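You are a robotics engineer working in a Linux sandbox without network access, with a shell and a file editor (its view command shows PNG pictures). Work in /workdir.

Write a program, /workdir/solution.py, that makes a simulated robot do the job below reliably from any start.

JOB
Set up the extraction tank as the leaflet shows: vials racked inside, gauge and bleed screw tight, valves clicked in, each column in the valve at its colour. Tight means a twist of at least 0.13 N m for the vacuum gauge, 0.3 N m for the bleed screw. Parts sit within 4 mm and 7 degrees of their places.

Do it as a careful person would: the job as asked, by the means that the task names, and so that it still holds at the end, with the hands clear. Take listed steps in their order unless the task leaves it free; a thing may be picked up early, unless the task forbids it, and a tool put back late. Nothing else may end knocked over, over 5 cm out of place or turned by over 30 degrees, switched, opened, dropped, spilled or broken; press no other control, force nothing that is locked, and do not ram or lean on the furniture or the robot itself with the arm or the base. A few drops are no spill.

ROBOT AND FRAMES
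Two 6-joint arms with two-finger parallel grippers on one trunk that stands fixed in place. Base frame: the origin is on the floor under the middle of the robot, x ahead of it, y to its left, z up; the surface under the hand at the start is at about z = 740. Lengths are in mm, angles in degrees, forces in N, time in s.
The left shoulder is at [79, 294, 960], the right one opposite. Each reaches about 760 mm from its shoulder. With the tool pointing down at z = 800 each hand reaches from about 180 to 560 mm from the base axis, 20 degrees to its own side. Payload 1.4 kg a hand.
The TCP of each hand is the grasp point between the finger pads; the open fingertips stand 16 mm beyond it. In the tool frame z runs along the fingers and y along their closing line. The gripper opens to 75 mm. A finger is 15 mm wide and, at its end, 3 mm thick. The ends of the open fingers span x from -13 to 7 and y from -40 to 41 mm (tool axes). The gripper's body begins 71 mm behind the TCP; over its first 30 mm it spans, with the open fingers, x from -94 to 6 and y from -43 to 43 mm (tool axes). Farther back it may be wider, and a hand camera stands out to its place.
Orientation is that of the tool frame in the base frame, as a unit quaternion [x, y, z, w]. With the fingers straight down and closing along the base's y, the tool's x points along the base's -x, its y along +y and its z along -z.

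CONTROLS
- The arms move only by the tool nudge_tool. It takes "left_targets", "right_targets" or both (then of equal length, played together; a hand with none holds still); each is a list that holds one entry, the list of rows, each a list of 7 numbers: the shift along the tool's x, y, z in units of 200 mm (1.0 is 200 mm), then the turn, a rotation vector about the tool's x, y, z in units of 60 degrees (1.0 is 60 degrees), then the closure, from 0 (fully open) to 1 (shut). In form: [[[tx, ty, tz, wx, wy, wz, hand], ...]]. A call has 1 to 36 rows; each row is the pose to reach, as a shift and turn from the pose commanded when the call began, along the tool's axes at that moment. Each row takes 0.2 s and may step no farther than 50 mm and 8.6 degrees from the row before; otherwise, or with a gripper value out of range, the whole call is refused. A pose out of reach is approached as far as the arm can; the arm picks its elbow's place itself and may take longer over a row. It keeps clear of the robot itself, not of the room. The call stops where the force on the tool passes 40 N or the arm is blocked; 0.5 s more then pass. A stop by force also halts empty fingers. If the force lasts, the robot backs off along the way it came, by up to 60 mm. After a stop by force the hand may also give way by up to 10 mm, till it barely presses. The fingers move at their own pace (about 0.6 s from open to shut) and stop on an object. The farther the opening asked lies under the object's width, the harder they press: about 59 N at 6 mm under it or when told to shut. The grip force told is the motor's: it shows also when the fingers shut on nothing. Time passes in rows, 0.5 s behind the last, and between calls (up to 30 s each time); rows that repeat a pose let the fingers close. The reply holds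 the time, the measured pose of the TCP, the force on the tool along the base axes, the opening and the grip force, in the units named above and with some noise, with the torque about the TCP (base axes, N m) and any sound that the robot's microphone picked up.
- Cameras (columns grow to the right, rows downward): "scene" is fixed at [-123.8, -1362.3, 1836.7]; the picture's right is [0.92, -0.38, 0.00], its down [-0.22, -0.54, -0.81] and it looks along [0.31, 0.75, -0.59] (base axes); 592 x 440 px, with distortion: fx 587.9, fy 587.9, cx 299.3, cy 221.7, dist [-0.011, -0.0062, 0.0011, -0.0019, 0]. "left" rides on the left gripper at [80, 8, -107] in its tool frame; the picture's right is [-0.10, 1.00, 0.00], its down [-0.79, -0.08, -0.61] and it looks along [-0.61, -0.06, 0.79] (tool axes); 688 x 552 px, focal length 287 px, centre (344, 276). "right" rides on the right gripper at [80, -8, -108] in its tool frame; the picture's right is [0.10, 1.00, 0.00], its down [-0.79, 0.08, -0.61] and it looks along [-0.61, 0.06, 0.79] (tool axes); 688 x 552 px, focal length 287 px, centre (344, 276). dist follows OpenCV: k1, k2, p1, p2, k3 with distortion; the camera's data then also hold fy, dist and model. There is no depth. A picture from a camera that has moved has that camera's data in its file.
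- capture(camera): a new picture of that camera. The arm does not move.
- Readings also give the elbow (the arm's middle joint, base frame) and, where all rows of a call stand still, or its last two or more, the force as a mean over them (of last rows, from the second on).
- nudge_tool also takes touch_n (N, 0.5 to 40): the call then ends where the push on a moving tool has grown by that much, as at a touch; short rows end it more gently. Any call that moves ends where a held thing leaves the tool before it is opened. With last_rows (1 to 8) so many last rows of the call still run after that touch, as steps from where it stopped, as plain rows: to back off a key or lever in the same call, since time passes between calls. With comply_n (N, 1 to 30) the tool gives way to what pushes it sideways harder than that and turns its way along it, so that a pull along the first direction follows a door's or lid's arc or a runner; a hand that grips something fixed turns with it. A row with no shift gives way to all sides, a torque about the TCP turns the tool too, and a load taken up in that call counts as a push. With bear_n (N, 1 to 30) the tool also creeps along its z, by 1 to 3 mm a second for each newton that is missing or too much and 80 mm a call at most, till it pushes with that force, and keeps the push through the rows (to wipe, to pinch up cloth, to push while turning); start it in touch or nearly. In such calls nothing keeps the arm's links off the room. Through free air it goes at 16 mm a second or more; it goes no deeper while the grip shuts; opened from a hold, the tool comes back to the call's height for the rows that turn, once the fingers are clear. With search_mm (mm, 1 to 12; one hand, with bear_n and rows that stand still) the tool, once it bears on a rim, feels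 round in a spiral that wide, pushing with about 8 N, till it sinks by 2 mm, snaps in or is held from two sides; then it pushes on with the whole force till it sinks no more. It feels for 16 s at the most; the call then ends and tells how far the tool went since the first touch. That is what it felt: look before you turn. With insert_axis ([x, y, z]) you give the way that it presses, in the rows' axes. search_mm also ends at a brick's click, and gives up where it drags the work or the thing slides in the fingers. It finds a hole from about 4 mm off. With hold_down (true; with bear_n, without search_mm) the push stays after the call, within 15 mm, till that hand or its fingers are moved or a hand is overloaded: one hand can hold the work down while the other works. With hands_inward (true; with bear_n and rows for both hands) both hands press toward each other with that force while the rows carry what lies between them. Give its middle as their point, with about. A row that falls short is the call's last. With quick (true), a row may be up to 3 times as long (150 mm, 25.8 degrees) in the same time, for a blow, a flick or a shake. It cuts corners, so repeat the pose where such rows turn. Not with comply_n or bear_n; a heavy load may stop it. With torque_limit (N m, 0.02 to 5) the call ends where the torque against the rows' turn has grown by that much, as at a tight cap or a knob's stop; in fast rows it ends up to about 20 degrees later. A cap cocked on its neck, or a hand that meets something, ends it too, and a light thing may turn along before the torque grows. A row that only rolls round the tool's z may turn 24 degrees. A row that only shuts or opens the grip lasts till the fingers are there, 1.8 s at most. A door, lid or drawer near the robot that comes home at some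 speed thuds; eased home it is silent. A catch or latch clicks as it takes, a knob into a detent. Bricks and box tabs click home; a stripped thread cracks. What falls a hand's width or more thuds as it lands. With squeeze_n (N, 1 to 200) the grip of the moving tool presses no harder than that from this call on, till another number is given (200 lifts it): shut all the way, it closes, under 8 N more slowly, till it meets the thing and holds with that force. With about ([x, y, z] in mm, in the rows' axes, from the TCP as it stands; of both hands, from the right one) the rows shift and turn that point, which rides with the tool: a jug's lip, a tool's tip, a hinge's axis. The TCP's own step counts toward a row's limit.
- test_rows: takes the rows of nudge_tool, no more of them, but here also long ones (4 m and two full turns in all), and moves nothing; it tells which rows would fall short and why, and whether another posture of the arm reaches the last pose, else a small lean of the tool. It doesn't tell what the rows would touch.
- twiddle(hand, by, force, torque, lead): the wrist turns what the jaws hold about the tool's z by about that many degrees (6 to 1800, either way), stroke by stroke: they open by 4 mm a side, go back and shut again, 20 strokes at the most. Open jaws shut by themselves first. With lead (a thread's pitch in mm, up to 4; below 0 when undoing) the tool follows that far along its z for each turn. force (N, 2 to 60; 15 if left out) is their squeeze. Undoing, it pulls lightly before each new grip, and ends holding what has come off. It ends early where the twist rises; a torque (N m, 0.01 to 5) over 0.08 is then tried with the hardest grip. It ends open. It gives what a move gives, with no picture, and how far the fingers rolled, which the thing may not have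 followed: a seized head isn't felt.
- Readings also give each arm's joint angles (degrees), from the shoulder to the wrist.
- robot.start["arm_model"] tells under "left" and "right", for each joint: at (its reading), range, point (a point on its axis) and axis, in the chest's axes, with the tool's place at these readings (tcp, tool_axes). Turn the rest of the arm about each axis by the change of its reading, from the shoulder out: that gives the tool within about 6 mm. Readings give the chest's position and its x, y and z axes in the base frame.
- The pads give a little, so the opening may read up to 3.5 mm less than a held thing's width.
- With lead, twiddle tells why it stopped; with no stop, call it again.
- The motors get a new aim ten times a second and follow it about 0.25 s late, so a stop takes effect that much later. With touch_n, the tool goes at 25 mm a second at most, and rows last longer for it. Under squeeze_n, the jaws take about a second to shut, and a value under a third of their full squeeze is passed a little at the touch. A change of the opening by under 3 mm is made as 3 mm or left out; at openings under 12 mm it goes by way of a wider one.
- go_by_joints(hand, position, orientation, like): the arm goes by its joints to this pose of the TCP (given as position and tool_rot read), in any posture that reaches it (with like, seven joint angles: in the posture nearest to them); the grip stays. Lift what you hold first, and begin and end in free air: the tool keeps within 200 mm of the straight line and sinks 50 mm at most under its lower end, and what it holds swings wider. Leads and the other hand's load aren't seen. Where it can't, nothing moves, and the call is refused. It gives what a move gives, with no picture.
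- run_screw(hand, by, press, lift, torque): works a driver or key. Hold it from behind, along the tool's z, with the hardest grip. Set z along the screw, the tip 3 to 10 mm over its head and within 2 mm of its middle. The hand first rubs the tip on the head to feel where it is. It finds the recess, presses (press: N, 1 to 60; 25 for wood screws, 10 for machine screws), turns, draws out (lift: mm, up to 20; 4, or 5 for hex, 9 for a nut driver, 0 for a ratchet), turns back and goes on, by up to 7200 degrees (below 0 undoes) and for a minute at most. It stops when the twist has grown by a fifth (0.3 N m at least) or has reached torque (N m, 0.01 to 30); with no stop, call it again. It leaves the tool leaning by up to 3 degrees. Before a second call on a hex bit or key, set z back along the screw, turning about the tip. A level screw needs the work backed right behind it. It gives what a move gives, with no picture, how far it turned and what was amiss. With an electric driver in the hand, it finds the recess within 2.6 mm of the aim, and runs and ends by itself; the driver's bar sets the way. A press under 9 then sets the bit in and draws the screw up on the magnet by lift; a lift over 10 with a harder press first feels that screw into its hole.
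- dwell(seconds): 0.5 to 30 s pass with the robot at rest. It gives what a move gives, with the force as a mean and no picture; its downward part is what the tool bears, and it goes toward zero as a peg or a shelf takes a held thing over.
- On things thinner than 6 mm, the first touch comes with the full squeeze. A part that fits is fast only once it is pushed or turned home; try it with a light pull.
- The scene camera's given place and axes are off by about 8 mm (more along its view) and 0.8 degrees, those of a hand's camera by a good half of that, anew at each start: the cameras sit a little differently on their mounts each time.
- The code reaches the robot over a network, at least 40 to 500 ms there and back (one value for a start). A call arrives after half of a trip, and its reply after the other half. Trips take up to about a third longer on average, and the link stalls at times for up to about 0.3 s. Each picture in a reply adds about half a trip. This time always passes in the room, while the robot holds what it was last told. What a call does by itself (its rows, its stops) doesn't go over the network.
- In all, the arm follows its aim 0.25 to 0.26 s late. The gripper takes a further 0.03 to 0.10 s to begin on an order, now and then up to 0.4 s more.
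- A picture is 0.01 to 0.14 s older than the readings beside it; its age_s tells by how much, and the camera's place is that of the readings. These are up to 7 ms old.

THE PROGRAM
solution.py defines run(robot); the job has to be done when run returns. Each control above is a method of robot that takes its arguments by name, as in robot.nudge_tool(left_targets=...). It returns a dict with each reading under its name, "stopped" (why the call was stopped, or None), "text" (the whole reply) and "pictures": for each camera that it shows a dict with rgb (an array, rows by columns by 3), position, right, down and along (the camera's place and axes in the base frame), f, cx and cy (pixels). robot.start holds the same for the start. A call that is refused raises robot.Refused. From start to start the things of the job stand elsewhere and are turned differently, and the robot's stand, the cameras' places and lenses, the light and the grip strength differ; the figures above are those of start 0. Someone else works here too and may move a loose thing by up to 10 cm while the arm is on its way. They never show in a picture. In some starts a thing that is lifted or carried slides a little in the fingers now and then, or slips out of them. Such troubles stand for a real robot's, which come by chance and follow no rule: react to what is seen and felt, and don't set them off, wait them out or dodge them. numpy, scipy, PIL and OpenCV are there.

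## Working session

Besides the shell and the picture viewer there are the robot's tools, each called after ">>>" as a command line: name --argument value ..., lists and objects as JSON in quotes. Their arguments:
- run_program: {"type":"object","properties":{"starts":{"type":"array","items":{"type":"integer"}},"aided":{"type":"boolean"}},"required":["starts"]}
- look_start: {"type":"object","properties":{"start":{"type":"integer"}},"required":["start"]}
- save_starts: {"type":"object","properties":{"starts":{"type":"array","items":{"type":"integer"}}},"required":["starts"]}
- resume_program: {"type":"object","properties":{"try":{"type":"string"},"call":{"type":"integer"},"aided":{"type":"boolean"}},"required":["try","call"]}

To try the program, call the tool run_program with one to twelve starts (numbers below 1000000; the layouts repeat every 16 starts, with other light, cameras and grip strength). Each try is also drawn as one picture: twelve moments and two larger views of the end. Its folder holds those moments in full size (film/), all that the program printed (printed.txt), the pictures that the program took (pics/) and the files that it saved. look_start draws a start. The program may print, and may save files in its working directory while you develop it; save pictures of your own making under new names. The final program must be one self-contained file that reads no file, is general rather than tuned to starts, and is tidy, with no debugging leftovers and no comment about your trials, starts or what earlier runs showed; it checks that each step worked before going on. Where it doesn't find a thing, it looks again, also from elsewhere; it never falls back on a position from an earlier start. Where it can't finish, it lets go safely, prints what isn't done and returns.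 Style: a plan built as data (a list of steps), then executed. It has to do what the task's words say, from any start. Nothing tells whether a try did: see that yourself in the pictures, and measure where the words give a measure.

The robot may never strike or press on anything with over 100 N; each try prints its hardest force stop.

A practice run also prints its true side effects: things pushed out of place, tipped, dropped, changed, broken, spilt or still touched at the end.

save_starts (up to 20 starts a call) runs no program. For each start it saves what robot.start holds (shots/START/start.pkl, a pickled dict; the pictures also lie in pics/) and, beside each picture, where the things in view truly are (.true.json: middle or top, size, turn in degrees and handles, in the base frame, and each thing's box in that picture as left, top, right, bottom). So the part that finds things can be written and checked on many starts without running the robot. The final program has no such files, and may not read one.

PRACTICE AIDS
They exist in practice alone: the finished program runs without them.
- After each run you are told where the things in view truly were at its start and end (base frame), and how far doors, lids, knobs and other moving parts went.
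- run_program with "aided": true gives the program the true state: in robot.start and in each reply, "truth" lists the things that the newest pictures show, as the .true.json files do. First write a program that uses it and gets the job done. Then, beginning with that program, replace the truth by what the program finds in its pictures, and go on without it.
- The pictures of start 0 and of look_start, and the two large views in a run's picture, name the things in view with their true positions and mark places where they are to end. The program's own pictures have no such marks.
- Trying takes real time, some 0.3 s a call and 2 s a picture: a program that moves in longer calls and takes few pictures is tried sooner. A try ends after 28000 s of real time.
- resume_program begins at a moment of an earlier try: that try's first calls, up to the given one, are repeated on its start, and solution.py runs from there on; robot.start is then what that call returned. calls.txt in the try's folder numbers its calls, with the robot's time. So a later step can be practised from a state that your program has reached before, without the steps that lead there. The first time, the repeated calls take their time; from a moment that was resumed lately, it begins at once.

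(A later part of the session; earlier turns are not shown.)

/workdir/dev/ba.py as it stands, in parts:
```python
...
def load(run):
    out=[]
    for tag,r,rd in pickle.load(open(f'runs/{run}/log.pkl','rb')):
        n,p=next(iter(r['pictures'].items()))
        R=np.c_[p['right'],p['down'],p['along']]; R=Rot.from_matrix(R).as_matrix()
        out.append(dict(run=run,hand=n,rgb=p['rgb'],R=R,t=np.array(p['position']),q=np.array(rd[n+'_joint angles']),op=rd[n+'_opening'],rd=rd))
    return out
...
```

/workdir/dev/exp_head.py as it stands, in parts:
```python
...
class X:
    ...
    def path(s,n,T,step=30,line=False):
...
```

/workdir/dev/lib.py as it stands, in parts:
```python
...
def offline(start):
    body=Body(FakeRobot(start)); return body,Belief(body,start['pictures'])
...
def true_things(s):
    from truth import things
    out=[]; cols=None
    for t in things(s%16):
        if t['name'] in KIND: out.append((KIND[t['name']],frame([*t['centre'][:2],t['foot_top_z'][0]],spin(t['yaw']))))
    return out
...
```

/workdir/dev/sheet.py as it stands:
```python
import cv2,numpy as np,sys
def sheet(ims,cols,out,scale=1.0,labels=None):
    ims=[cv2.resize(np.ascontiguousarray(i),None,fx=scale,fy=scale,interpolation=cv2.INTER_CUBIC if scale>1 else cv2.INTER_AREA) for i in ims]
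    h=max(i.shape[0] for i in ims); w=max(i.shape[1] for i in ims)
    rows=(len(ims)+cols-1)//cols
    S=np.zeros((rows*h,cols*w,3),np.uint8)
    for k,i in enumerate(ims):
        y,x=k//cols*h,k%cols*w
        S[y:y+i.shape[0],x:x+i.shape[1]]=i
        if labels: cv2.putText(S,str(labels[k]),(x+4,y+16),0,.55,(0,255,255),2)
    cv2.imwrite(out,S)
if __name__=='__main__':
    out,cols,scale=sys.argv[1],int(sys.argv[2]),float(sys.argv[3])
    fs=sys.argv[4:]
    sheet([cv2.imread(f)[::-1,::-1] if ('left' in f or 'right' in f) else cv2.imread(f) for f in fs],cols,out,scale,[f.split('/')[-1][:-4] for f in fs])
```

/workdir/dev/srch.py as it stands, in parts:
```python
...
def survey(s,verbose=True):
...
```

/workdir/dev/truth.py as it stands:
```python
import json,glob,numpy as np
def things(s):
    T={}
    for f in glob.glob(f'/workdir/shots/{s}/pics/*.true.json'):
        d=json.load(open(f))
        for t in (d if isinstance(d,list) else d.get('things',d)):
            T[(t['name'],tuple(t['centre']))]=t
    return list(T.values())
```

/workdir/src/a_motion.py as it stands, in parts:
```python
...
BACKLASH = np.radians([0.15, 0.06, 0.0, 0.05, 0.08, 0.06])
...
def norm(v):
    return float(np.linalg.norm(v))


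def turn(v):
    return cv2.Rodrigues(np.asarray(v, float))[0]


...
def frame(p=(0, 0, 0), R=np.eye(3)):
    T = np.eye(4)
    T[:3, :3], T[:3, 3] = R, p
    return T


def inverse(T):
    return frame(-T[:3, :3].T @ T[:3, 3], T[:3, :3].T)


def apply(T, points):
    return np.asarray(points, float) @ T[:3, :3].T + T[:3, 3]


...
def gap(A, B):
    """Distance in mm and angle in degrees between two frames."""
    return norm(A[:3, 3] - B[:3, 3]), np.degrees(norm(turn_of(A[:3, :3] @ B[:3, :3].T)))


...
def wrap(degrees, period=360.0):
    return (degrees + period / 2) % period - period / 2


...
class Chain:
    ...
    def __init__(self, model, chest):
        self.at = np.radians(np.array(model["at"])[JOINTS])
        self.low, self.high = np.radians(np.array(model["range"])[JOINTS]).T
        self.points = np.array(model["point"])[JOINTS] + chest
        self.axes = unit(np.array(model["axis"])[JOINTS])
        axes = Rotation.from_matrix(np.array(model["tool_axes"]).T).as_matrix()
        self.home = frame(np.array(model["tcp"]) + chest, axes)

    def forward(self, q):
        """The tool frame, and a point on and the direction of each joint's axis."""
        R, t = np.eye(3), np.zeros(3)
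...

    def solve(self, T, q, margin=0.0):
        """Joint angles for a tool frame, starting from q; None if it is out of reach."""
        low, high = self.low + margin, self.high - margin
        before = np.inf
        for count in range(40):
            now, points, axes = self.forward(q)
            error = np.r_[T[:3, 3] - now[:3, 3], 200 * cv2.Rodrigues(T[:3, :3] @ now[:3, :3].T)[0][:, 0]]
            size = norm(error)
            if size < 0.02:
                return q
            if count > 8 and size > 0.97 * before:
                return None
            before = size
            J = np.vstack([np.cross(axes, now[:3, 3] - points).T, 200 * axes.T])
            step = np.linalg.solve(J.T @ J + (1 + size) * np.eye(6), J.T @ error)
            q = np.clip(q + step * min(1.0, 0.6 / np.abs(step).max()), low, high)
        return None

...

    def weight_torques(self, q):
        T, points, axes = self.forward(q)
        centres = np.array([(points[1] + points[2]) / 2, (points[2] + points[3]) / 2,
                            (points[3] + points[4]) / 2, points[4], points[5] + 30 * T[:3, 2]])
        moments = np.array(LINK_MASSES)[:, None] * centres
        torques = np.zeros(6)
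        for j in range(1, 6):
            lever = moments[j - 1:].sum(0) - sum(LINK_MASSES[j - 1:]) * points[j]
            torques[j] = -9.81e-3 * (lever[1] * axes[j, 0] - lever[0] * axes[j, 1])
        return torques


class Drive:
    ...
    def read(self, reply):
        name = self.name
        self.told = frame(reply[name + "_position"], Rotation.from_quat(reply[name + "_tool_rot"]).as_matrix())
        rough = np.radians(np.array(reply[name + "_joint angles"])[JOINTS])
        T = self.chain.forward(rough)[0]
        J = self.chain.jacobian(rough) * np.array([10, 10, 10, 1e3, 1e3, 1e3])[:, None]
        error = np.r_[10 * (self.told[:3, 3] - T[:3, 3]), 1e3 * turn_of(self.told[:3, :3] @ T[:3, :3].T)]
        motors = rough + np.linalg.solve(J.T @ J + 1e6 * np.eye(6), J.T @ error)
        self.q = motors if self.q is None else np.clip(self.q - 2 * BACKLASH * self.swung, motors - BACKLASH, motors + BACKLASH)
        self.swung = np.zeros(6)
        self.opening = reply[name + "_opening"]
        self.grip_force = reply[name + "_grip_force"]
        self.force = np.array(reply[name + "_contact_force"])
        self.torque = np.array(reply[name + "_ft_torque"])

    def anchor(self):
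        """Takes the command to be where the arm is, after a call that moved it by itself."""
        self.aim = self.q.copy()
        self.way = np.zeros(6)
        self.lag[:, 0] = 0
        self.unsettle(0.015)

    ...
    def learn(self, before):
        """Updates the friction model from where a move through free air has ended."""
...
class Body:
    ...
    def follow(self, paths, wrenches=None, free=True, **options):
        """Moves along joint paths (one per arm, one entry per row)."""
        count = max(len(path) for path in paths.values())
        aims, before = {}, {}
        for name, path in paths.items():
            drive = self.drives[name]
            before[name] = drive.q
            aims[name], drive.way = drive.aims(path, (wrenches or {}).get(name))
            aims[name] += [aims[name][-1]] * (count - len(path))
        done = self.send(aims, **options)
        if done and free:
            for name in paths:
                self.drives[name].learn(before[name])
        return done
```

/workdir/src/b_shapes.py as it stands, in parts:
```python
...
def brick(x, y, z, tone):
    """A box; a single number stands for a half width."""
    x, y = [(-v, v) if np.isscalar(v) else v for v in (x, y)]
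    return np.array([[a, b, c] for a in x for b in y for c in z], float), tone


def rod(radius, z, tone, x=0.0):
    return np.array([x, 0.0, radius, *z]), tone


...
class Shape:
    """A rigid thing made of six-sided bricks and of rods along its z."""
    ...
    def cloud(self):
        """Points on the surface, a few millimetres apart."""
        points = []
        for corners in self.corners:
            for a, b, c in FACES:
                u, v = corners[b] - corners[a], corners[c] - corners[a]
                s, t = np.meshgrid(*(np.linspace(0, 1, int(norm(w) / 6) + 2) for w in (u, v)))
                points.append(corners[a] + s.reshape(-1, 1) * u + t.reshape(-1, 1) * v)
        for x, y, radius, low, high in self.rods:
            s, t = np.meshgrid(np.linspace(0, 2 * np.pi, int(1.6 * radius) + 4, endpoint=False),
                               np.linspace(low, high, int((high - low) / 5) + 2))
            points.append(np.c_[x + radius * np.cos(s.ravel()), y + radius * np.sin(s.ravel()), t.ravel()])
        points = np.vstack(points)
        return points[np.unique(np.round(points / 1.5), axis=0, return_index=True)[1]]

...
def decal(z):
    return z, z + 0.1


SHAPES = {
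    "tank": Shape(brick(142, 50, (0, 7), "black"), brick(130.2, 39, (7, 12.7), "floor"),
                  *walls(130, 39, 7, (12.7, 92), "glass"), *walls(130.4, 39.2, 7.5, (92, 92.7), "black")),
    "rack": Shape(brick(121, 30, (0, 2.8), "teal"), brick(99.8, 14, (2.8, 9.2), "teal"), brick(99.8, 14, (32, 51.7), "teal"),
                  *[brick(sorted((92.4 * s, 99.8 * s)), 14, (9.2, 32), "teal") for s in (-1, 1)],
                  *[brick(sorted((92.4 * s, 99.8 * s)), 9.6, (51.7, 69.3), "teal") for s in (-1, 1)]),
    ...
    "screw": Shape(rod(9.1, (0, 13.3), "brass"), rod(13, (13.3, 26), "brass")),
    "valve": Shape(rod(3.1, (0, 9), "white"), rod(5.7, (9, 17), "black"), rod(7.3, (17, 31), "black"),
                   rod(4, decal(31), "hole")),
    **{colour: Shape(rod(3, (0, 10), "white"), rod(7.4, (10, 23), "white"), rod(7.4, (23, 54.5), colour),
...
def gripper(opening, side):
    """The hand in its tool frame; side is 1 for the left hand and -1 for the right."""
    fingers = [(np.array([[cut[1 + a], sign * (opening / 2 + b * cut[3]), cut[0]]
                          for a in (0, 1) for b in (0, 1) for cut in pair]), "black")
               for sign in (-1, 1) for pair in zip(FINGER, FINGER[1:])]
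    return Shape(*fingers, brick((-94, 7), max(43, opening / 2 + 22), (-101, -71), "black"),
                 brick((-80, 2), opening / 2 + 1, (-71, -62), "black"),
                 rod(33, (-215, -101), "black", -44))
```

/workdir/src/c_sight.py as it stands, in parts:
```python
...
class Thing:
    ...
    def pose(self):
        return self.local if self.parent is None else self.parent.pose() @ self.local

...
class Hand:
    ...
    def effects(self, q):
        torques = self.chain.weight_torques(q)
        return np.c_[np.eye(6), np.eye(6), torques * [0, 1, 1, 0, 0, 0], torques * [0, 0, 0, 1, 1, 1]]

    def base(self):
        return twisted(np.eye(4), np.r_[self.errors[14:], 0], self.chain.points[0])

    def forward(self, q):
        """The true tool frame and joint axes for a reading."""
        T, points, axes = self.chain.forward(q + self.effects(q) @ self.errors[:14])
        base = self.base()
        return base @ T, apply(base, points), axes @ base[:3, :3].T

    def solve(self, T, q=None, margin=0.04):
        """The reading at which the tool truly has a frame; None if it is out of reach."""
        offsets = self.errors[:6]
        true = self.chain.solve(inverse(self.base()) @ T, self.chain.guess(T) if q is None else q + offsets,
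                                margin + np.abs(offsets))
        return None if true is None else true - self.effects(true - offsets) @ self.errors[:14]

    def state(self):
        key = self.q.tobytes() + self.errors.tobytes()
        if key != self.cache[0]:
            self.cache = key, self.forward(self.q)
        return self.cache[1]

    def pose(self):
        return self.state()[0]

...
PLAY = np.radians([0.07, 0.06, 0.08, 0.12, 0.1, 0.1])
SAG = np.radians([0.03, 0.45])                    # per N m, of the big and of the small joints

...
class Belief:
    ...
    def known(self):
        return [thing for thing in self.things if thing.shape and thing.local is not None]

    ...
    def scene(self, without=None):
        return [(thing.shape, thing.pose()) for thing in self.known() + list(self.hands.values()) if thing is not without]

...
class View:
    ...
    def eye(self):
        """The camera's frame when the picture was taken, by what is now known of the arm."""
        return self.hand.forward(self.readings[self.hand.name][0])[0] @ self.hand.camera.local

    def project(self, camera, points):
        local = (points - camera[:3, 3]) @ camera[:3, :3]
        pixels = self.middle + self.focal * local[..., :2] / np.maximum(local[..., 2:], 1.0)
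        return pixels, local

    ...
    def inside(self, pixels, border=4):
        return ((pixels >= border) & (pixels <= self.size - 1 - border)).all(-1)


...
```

```bash
cd /workdir; cat runs/005_start13/log.txt | cut -c1-170 | tail -22; cat runs/005_start13/calls.txt | tail -5; python - <<'E'
import json,glob
f=glob.glob('/workdir/shots/0/pics/*scene.true.json')[0]
d=json.load(open(f)); 
for t in (d if isinstance(d,list) else d.get('things',d)): print(t)
E
```

```text
 l [491. -31. 900.] err [-1.   0.4  1.2] [-0.13 -0.35  0.26  0.03 -0.64 -0.32] F [-1.2  1.4  0.1] 
 r [ 473. -283.  900.] err [-0.9 -2.4 -0.8] [-0.17  0.38 -0.63  1.05  0.32 -0.26] F [-0.8  0.3  0.1] 
 l [491. -31. 824.] err [-1.8 -1.5  0.9] [ 0.25  0.04 -0.38  0.65  0.1   0.4 ] F [ 0.3 -0.8  2.4] 
 r [ 473. -283.  824.] err [ 0.6  3.1 -0.1] [ 0.33  0.01  0.16 -0.47 -0.07  0.57] F [0.1 0.3 1.2] 
grip {'left': (7.8, 53.8), 'right': (7.1, 53.7)}
drag l [478. -40. 824.] err [-10.3  -5.2  -0.8] [ 0.52 -0.47  0.51  0.83 -2.04  0.22] F [6.3 1.2 2.4] 
drag r [ 463. -283.  823.] err [-4.8 -1.6 -1.6] [-0.1  -0.54  1.14 -0.39  0.51  1.01] F [8.6 0.8 1.6] 
drag l [467. -40. 824.] err [-11.   -5.3  -0.6] [ 0.45 -0.77  1.01  0.41 -2.44  0.47] F [10.  -2.4  3.2] 
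drag r [ 452. -283.  823.] err [-3.9 -1.7 -1.7] [-0.2  -0.33  0.86 -0.27  0.17  0.47] F [ 7.8 -1.2  0.5] 
drag l [456. -40. 824.] err [-12.1  -5.5  -1.1] [ 0.48 -0.78  1.05  0.47 -2.73  0.48] F [5.1 1.8 3.6] 
drag r [ 441. -283.  823.] err [-4.  -2.1 -1.6] [-0.32 -0.45  1.09 -0.58 -0.    0.33] F [ 9.1 -0.1  0.1] 
drag l [445. -40. 824.] err [-10.1  -6.5  -1.1] [ 0.38 -0.42  0.46  0.45 -2.89  0.14] F [4.9 1.5 4.1] 
drag r [ 430. -283.  823.] err [-2.7 -3.  -1.7] [-0.35 -0.23  0.87 -0.68  0.32  0.5 ] F [11.4 -1.6  0.7] 
drag l [434. -40. 824.] err [-11.6  -7.   -1.3] [ 0.52 -0.49  0.58  0.47 -2.98  0.3 ] F [3.9 1.6 3.1] 
drag r [ 419. -283.  823.] err [-4.4 -3.4 -1.9] [-0.45 -0.47  1.16 -0.6   0.26  0.53] F [10.4 -2.4  0.7] 
drag l [423. -40. 824.] err [-12.2  -6.8  -1.5] [ 0.54 -0.57  0.77  0.34 -3.05  0.48] F [5.8 3.5 2.2] 
drag r [ 408. -283.  823.] err [-3.4 -2.9 -2. ] [-0.45 -0.22  0.81 -0.41  0.07  0.28] F [ 7.1 -1.8  1.2] 
 l [411. -47. 822.] err [4.5 1.  2.6] [-0.29 -0.22  0.06 -0.58  0.54  0.07] F [ 2.2 -0.2  0.5] 
 r [ 404. -286.  821.] err [3.4 0.4 1.8] [ 0.03 -0.05  0.07 -0.99  0.04  0.14] F [ 3.3  0.7 -1.8] 
grip {'left': (40.1, 0.1), 'right': (40.1, 0.0)}
 l [415. -46. 894.] err [ 1.7 -1.  -1.7] [-0.04  0.44 -0.28 -0.29  0.06 -0.1 ] F [0.  1.7 0.6] 
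 r [ 408. -285.  893.] err [-0.7  0.1  1.9] [ 0.07 -0.55  0.2   0.03  0.02 -0.28] F [ 0.9 -1.7 -0.1] 
13 15.1 s capture
14 15.3 s capture
15 16.8 s nudge_tool
16 18.4 s nudge_tool
17 19.7 s nudge_tool
{'name': 'vacuum tank', 'centre': [592.0, -125.0, 788.0], 'size': [284.0, 100.0, 96.0], 'yaw': -94.0, 'tilt': 0, 'foot_top_z': [740.0, 835.0], 'box': [335, 193, 404, 275]}
{'name': 'vial rack', 'centre': [350.0, -142.0, 775.0], 'size': [242.0, 60.0, 70.0], 'yaw': -93.0, 'tilt': 0, 'foot_top_z': [740.0, 810.0], 'box': [274, 227, 321, 296]}
{'name': 'tank lid', 'centre': [470.0, -125.0, 758.0], 'size': [260.0, 78.0, 37.0], 'yaw': -93.0, 'tilt': 0, 'foot_top_z': [740.0, 777.0], 'box': [304, 222, 361, 282]}
{'name': 'collection vial', 'centre': [338.0, -340.0, 778.0], 'size': [16.0, 16.0, 66.0], 'yaw': -90.0, 'tilt': 0, 'foot_top_z': [745.0, 811.0], 'box': [317, 291, 323, 308]}
{'name': 'extraction column', 'centre': [411.0, 189.0, 775.0], 'size': [19.0, 19.0, 70.0], 'yaw': -176.0, 'tilt': 0, 'foot_top_z': [740.0, 811.0]}
{'name': 'collection vial', 'centre': [386.0, -340.0, 778.0], 'size': [16.0, 16.0, 66.0], 'yaw': -90.0, 'tilt': 0, 'foot_top_z': [745.0, 811.0], 'box': [333, 286, 340, 303]}
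{'name': 'extraction column', 'centre': [299.0, 201.0, 775.0], 'size': [19.0, 19.0, 70.0], 'yaw': 143.0, 'tilt': 0, 'foot_top_z': [740.0, 811.0], 'box': [238, 190, 245, 209]}
{'name': 'collection vial', 'centre': [434.0, -340.0, 778.0], 'size': [16.0, 16.0, 66.0], 'yaw': -90.0, 'tilt': 0, 'foot_top_z': [745.0, 811.0], 'box': [349, 281, 357, 298]}
{'name': 'extraction column', 'centre': [609.0, 93.0, 775.0], 'size': [19.0, 19.0, 70.0], 'yaw': -32.0, 'tilt': 0, 'foot_top_z': [740.0, 811.0], 'box': [339, 186, 345, 206]}
{'name': 'collection vial', 'centre': [482.0, -339.0, 778.0], 'size': [16.0, 16.0, 66.0], 'yaw': -90.0, 'tilt': 0, 'foot_top_z': [745.0, 811.0], 'box': [366, 276, 372, 293]}
{'name': 'extraction column', 'centre': [407.0, 228.0, 775.0], 'size': [19.0, 19.0, 70.0], 'yaw': 77.0, 'tilt': 0, 'foot_top_z': [740.0, 811.0], 'box': [266, 179, 273, 199]}
{'name': 'collection vial', 'centre': [530.0, -339.0, 778.0], 'size': [16.0, 16.0, 66.0], 'yaw': -90.0, 'tilt': 0, 'foot_top_z': [745.0, 811.0], 'box': [381, 272, 389, 288]}
{'name': 'extraction column', 'centre': [392.0, 139.0, 781.0], 'size': [19.0, 19.0, 70.0], 'yaw': -89.0, 'tilt': 0, 'foot_top_z': [746.0, 816.0], 'box': [272, 191, 278, 209]}
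{'name': 'vacuum gauge', 'centre': [487.0, -488.0, 756.0], 'size': [40.0, 40.0, 33.0], 'yaw': -168.0, 'tilt': 0, 'foot_top_z': [740.0, 773.0], 'box': [390, 319, 407, 338]}
{'name': 'bleed screw', 'centre': [508.0, -401.0, 753.0], 'size': [26.0, 26.0, 26.0], 'yaw': 106.0, 'tilt': 0, 'foot_top_z': [740.0, 766.0], 'box': [383, 300, 393, 312]}
{'name': 'flow valve', 'centre': [279.0, -4.0, 747.0], 'size': [14.0, 14.0, 32.0], 'yaw': 172.0, 'tilt': 90, 'foot_top_z': [740.0, 754.0], 'box': [252, 241, 263, 246]}
```

View /workdir/runs/005_start13/film.png

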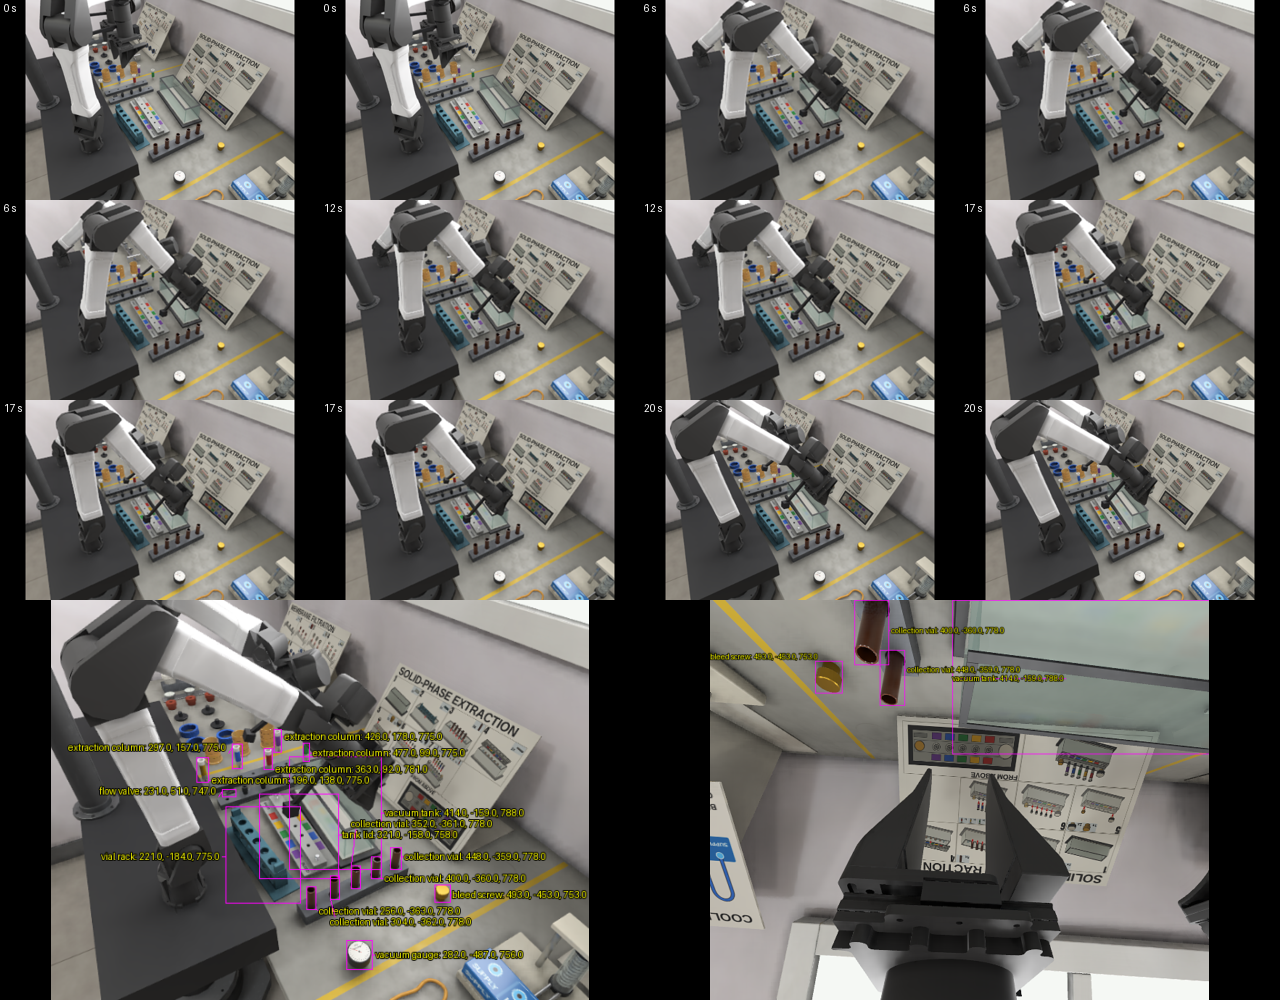

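```bash
cd /workdir; export OPENBLAS_NUM_THREADS=1; cat > dev/t.py <<'E'
from lib import *
ims=[]
for s in (7,5,0,11):
    D=pickle.load(open(f'runs/006_start{s}/pics.pkl','rb'))
    for j in (0,1):
        ims.append(np.ascontiguousarray(D['pics'][j]['pic']['rgb'][::-1,::-1,::-1]))
ims=[cv2.resize(i,None,fx=.55,fy=.55,interpolation=cv2.INTER_AREA) for i in ims]
sheet(ims,4,'v/a.png')
E
python dev/t.py
```

```text
(no output)
```

View /workdir/v/a.png

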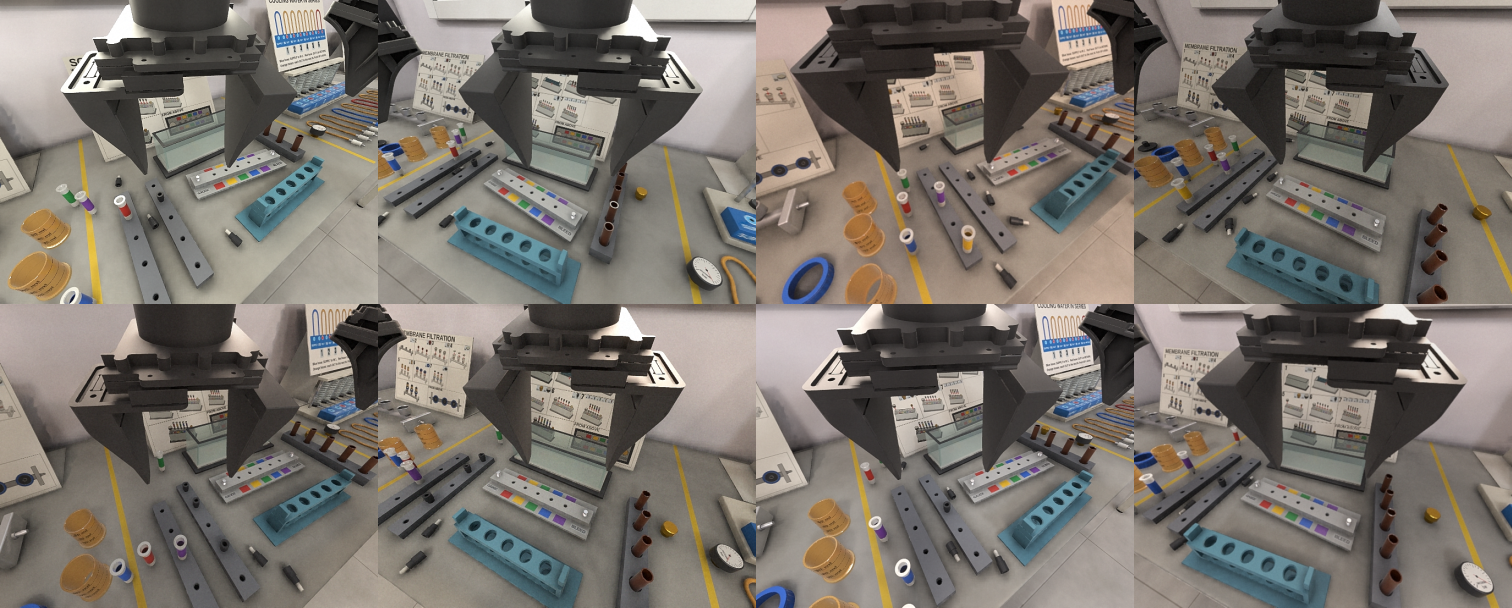

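```bash
cd /workdir; export OPENBLAS_NUM_THREADS=1; cat > dev/t.py <<'E'
from lib import *
ims=[]
for s in (0,13,1):
    P=pickle.load(open(f'shots/{s}/start.pkl','rb'))['pictures']['scene']
    im=cv2.resize(np.clip(P['rgb'][...,::-1]*1.0,0,255).astype(np.uint8),None,fx=2,fy=2,interpolation=cv2.INTER_CUBIC)
    im=(255*(im/255.)**.6).astype(np.uint8)
    R=np.c_[P['right'],P['down'],P['along']]
    c,_=brick((-110,110),380,(850,900),'black')
    l=(c-P['position'])@R; px=2*(l[:,:2]/l[:,2:]*P['f']+[P['cx'],P['cy']])
    for a,b in SEAMS: cv2.line(im,tuple(px[a].astype(int)),tuple(px[b].astype(int)),(0,255,0),1)
    x0=int(max(0,px[:,0].min()-60)); ims.append(np.ascontiguousarray(im[130:880,x0:x0+480]))
sheet(ims,3,'v/a.png')
st=pickle.load(open(f'shots/0/start.pkl','rb')); print(st['arm_model']['left'])
E
python dev/t.py
```

```text
{'at': [16.68, 13.94, 0.0, 87.97, 76.51, 90.5, 16.65], 'range': [[-148.0, 173.0], [-88.0, 118.0], [0.0, 0.0], [2.0, 175.0], [-88.0, 88.0], [2.0, 178.0], [-118.0, 118.0]], 'point': [[60.0, 300.0, -40.9], [79.2, 294.2, 0.0], [79.2, 294.2, 0.0], [140.1, 276.0, 256.2], [381.6, 203.6, 264.4], [421.4, 191.7, 191.5], [384.6, 203.1, 155.1]], 'axis': [[0.0, 0.0, -1.0], [0.287, 0.9579, 0.0], [0.0, 0.0, 0.0], [0.287, 0.9579, 0.0], [0.287, 0.9579, 0.0], [0.9576, -0.2869, 0.0276], [-0.029, -0.0005, 0.9996]], 'slides': [False, False, False, False, False, False, False], 'tcp': [344.4, 203.2, 22.9], 'tool_axes': [[-0.9996, 0.0003, -0.029], [0.0003, 1.0, 0.0005], [0.029, 0.0005, -0.9996]]}
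```

View /workdir/v/a.png

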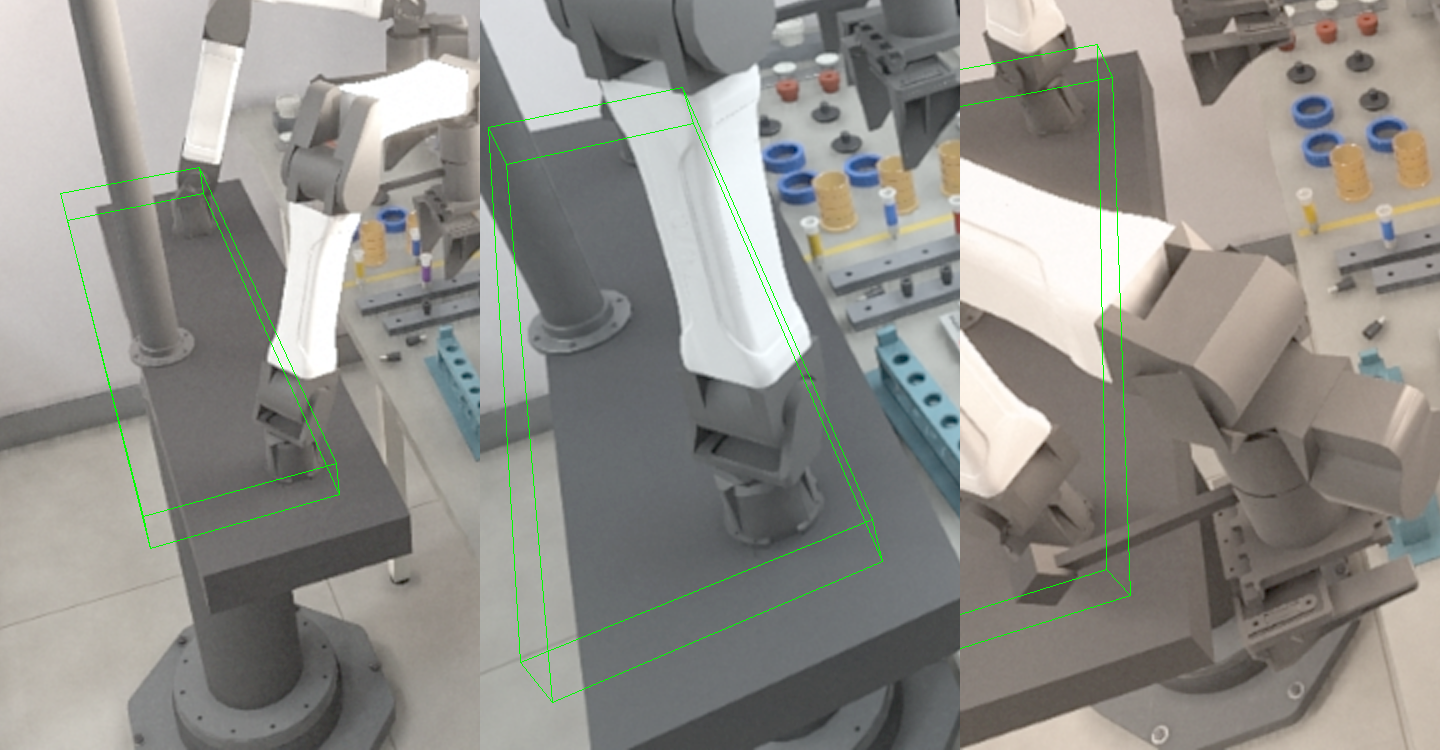

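```bash
cd /workdir; export OPENBLAS_NUM_THREADS=1; cat > dev/t.py <<'E'
from lib import *
from scipy.optimize import least_squares
PP={s:pickle.load(open(f'shots/{s}/start.pkl','rb'))['pictures']['scene'] for s in (0,13,1)}
def proj(s,c):
    P=PP[s]; R=np.c_[P['right'],P['down'],P['along']]; l=(c-P['position'])@R; return 2*(l[...,:2]/l[...,2:]*P['f']+[P['cx'],P['cy']])
c,_=brick((-110,110),380,(850,900),'black'); x0={s:int(max(0,proj(s,c)[:,0].min()-60)) for s in PP}
obs=[(0,(0,-1,0),(409,515)),(0,(1,-1,0),(205,577)),(0,(0,1,0),(241,181)),(0,(1,1,0),(97,207)),(0,(0,-1,1),(411,552)),(1,(0,-1,0),(243,608)),(1,(0,1,0),(177,53)),(1,(0,-1,1),(255,660))]
def res(p): return np.concatenate([proj(s,np.array([p[a],b*p[2],p[3+c]]))-[u+x0[s],v+130] for s,(a,b,c),(u,v) in obs])
r=least_squares(res,[110,-110,400,860,800]); print(r.x,r.fun)
E
python dev/t.py
```

```text
[163.9  -61.27 424.38 845.8  780.99] [-14.12  -5.4   -2.19 -11.23 -11.14  -3.1   -2.21  -3.28 -13.97  -3.95   2.47  18.89  16.9    2.    13.9   -4.82]
```

```bash
cd /workdir; export OPENBLAS_NUM_THREADS=1; cat > dev/t.py <<'E'
from lib import *
from srch import *
ims=[]
for s in (3,2):
    B,V,F=survey(s,False)
    W=[T for k,T in true_things(s) if k=='lid'][0]@inverse(B.known()[0].pose()); print(W[:3,3])
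    for v in V:
        e=v.eye(); line=np.array([[160,y,846.] for y in range(-420,421,20)]); px,l=v.project(e,line); ok=v.inside(px)&(l[:,2]>30)
        if ok.sum()>3 and len(ims)<6:
            im=np.clip(v.image*170,0,255).astype(np.uint8)[...,::-1].copy()
            for x,z,c in ((160,846,(0,255,0)),(160,785,(0,255,255)),(150,846,(0,0,255))):
                px,l=v.project(e,np.array([[x,y,z] for y in range(-420,421,10)],float))
                for p in px[v.inside(px)&(l[:,2]>30)]: cv2.circle(im,tuple(p.astype(int)),1,c,-1)
            ims.append(np.ascontiguousarray(im[::-1,::-1][250:])); print(s,v.n,e[:3,3].round())
sheet(ims,2,'v/a.png')
E
python dev/t.py
```

```text
[3.5  5.89 0.18]
3 6 [254. 307. 979.]
3 7 [ 256. -370.  983.]
3 8 [ 175.  151. 1002.]
[13.91  4.44 -1.18]
2 3 [ 157. -307. 1010.]
2 6 [261. 318. 994.]
2 7 [ 261. -360.  991.]
```

View /workdir/v/a.png

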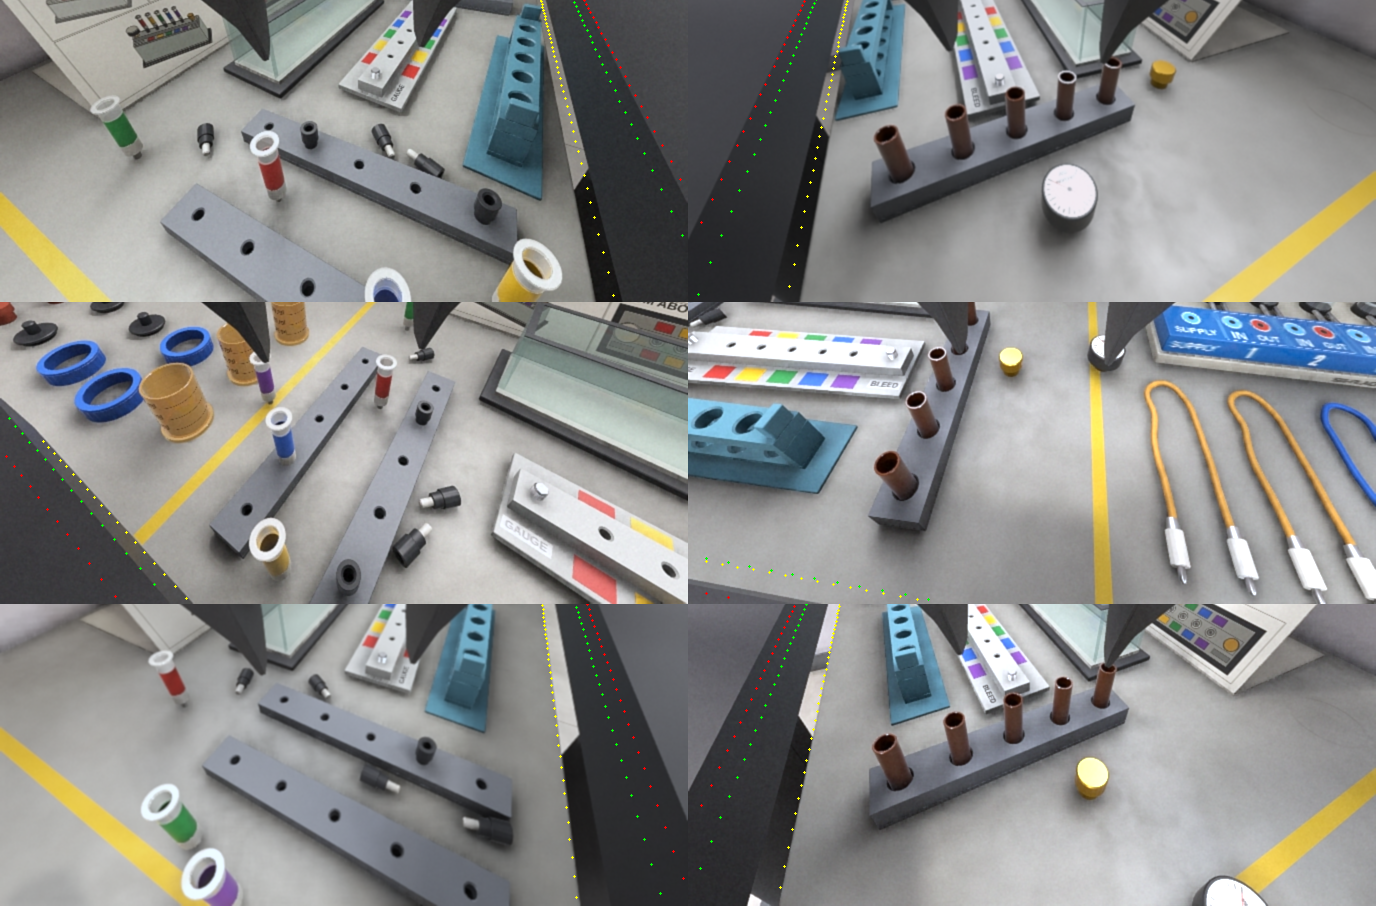

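```bash
cd /workdir; export OPENBLAS_NUM_THREADS=1; cp -r src src_ctx3; python - <<'E'
import re
p='src/a_motion.py'; s=open(p).read()
a=s.index('    def solve(self, T, q, margin=0.0):'); b=s.index('    def weight_torques')
s=s[:a]+'''    def solve(self, T):
        """Joint angles with the elbow up for a tool frame, whatever their ranges; None if it is too far."""
        (post, shoulder, elbow, knee), (pan, pitch, _, _, bend, roll) = self.points[:4], self.axes
        wrist = apply(T, self.wrist)
        first = angle_about(pan, self.home_wrist - post, wrist - post)
        back = turn(-first * pan)
        R, wrist = back @ T[:3, :3] @ self.home[:3, :3].T, post + back @ (wrist - post)
        fifth = np.arccos(np.clip(pitch @ R @ roll * np.sign(pitch @ cross(roll, bend)), -1, 1)) - self.at[4]
        total = angle_about(pitch, turn(fifth * bend) @ roll, R @ roll)
        sixth = angle_about(roll, pitch, (turn(total * pitch) @ turn(fifth * bend)).T @ R @ pitch)
        span = wrist - turn(total * pitch) @ (self.home_wrist - knee) - shoulder
        upper, lower = elbow - shoulder, knee - elbow
        cosine = (span @ span - upper @ upper - lower @ lower) / (2 * norm(upper) * norm(lower))
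        if abs(cosine) > 1:
            return None
        third = np.arccos(cosine) - angle_about(pitch, upper, lower)
        second = angle_about(pitch, upper + turn(third * pitch) @ lower, span)
        return wrap(self.at + [first, second, third, total - second - third, fifth, sixth], 2 * np.pi)

'''+s[b:]
s=s.replace('''        self.home = frame(np.array(model["tcp"]) + chest, axes)
''','''        self.home = frame(np.array(model["tcp"]) + chest, axes)
        self.home_wrist = self.points[4] + self.axes[4] * (self.axes[4] @ (self.points[5] - self.points[4]))
        self.wrist = apply(inverse(self.home), self.home_wrist)
''')
s=s.replace('''def turn(v):''','''def cross(a, b):
    return np.array([a[1] * b[2] - a[2] * b[1], a[2] * b[0] - a[0] * b[2], a[0] * b[1] - a[1] * b[0]])


def angle_about(axis, a, b):
    """The turn in radians about a unit axis that takes a toward b."""
    return np.arctan2(axis @ cross(a, b), a @ b - (a @ axis) * (b @ axis))


def turn(v):''')
s=s.replace('''        motors = rough + np.linalg.solve(J.T @ J + 1e6 * np.eye(6), J.T @ error)
        self.q = motors if self.q is None else np.clip(self.q - 2 * BACKLASH * self.swung, motors - BACKLASH, motors + BACKLASH)
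        self.swung = np.zeros(6)
''','''        self.motors = rough + np.linalg.solve(J.T @ J + 1e6 * np.eye(6), J.T @ error)
        self.trail(self.motors if self.q is None else self.q)
''')
s=s.replace('''    def anchor(self):''','''    def trail(self, before):
        """The joints stay where they were before, as far as the gears' backlash lets them."""
        self.q = np.clip(before, self.motors - BACKLASH, self.motors + BACKLASH)

    def anchor(self):''')
s=s.replace('''        self.aim = self.q.copy()
        self.way''','''        self.aim = self.motors.copy()
        self.way''')
s=s.replace('''        if done and free:
            for name in paths:
                self.drives[name].learn(before[name])
''','''        for name, path in paths.items() if done else ():
            drive, came = self.drives[name], before[name].copy()
            for q in path:
                came = np.where(np.abs(q - path[-1]) > np.radians(1), q, came)
            drive.trail(came)
            if free:
                drive.learn(before[name])
''')
open(p,'w').write(s)

p='src/b_shapes.py'; s=open(p).read()
s=s.replace('''                u, v = corners[b] - corners[a], corners[c] - corners[a]
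                s, t = np.meshgrid(*(np.linspace(0, 1, int(norm(w) / 6) + 2) for w in (u, v)))
                points.append(corners[a] + s.reshape(-1, 1) * u + t.reshape(-1, 1) * v)
''','''                u, v = corners[b] - corners[a], corners[c] - corners[a]
                s, t = (w.reshape(-1, 1) for w in np.meshgrid(*(np.linspace(0, 1, int(norm(w) / 8) + 2) for w in (u, v))))
                points.append(corners[a] + s * u + t * v + s * t * (corners[b | c] - corners[b] - v))
''').replace('np.linspace(0, 2 * np.pi, int(1.6 * radius) + 4, endpoint=False)','np.linspace(0, 2 * np.pi, int(0.8 * radius) + 6, endpoint=False)').replace('int((high - low) / 5) + 2','int((high - low) / 8) + 2')
s=s.replace('''Shape(rod(3.1, (0, 9), "white"), rod(5.7, (9, 17), "black"), rod(7.3, (17, 31), "black"),
                   rod(4, decal(31), "hole"))''','''Shape(rod(3.1, (0, 10), "white"), rod(5.6, (10, 18), "black"), rod(7.2, (18, 32), "black"),
                   rod(3.8, decal(32), "hole"))''')
s=s.replace('''                 rod(33, (-215, -101), "black", -44))''','''                 rod(33, (-215, -101), "black", -44), brick((69, 92), (-8 * side - 12, -8 * side + 12), (-125, -96), "glass"),
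                 brick((-15, 80), 12, (-143, -120), "glass"))''')
open(p,'w').write(s)

p='src/c_sight.py'; s=open(p).read()
a=s.index('    def solve(self, T, q=None'); b=s.index('    def state(self)')
s=s[:a]+'''    def solve(self, T, exact=True):
        """The reading at which the tool truly has a frame; None if it is out of reach."""
        true = self.chain.solve(inverse(self.base()) @ T)
        if true is None:
            return None
        q = true - self.errors[:6]
        if exact:
            q = true - self.effects(q) @ self.errors[:14]
        return q if self.leeway(q) > 0 else None

    def leeway(self, q):
        """How many degrees the tightest joint has left, as it is read and as it truly stands."""
        offsets = self.errors[:6]
        return np.degrees(min((q + np.minimum(offsets, 0) - self.chain.low - STAY_OFF).min(),
                              (self.chain.high - STAY_OFF * [1, 1, 0, 1, 1, 1] - q - np.maximum(offsets, 0)).min()))

'''+s[b:]
s=s.replace('''SAG = np.radians''','''STAY_OFF = np.radians([2, 2, 6, 1.5, 20, 1.5])    # from the joints' ends and from singular postures
SAG = np.radians''')
open(p,'w').write(s)
E
cat > dev/t.py <<'E'
from lib import *
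import time
st=pickle.load(open('shots/0/start.pkl','rb')); body,B=offline(st)
rng=np.random.default_rng(0)
for n,h in B.hands.items():
    c=h.chain; E=[];t0=time.time()
    for i in range(500):
        q=rng.uniform(np.radians([-80,-20,10,-85,25,-115]),np.radians([80,90,150,85,155,115])); T=c.forward(q)[0]
        if (apply(T,c.wrist)-c.points[0])[:2]@(c.forward(q)[1][1]-c.points[0])[:2]<1500: continue
        r=c.solve(T); E.append(np.r_[np.degrees(np.abs(r-q)).max(),gap(c.forward(r)[0],T)])
    print(n,np.max(E,0),np.mean(E,0),c.wrist,c.axes[0],np.degrees(c.low))
    t0=time.time(); [h.solve(T,False) for i in range(200)]; print((time.time()-t0)/200); t0=time.time(); [h.solve(T) for i in range(200)]; print((time.time()-t0)/200)
print(len(gripper(30,1).cloud),[(k,len(v.cloud)) for k,v in SHAPES.items()])
E
python dev/t.py
```

```text
Traceback (most recent call last):
  File "/workdir/dev/t.py", line 10, in <module>
    r=c.solve(T); E.append(np.r_[np.degrees(np.abs(r-q)).max(),gap(c.forward(r)[0],T)])
                                                   ~^~
TypeError: unsupported operand type(s) for -: 'NoneType' and 'float'
```

```bash
cd /workdir; export OPENBLAS_NUM_THREADS=1; python - <<'E'
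p='src/a_motion.py'; s=open(p).read()
s=s.replace('''        self.wrist = apply(inverse(self.home), self.home_wrist)
''','''        self.wrist = apply(inverse(self.home), self.home_wrist)
        self.low[2] = self.at[2] - angle_about(self.axes[1], *np.diff(self.points[1:4], axis=0))    # elbow straight
''')
s=s.replace("third = np.arccos(cosine) - angle_about(pitch, upper, lower)","third = np.arccos(cosine) + self.low[2] - self.at[2]")
open(p,'w').write(s)
p='src/c_sight.py'; s=open(p).read()
s=s.replace("np.radians([2, 2, 6, 1.5, 20, 1.5])","np.radians([2, 2, 10, 1.5, 20, 1.5])")
open(p,'w').write(s)
E
sed -i 's/\[-80,-20,10,-85,25,-115\]/[-80,-20,25,-85,25,-115]/' dev/t.py; python dev/t.py
```

```text
left [0.13 0.11 0.  ] [0.02 0.05 0.  ] [ -44.     -0.07 -166.3 ] [ 0.  0. -1.] [-148.    -88.     13.77  -88.      2.   -118.  ]
0.00011361241340637206
0.00022104501724243164
right [0.01 0.02 0.  ] [0.   0.01 0.  ] [ -44.03   -0.01 -166.35] [0. 0. 1.] [-148.    -88.     13.76  -88.      2.   -118.  ]
0.00011571288108825683
0.0002222585678100586
2096 [('tank', 3756), ('rack', 1312), ('lid', 1724), ('strip', 481), ('tray', 582), ('vial', 119), ('gauge', 147), ('screw', 87), ('valve', 96), ('red', 149), ('yellow', 149), ('green', 149), ('blue', 149), ('purple', 149)]
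```

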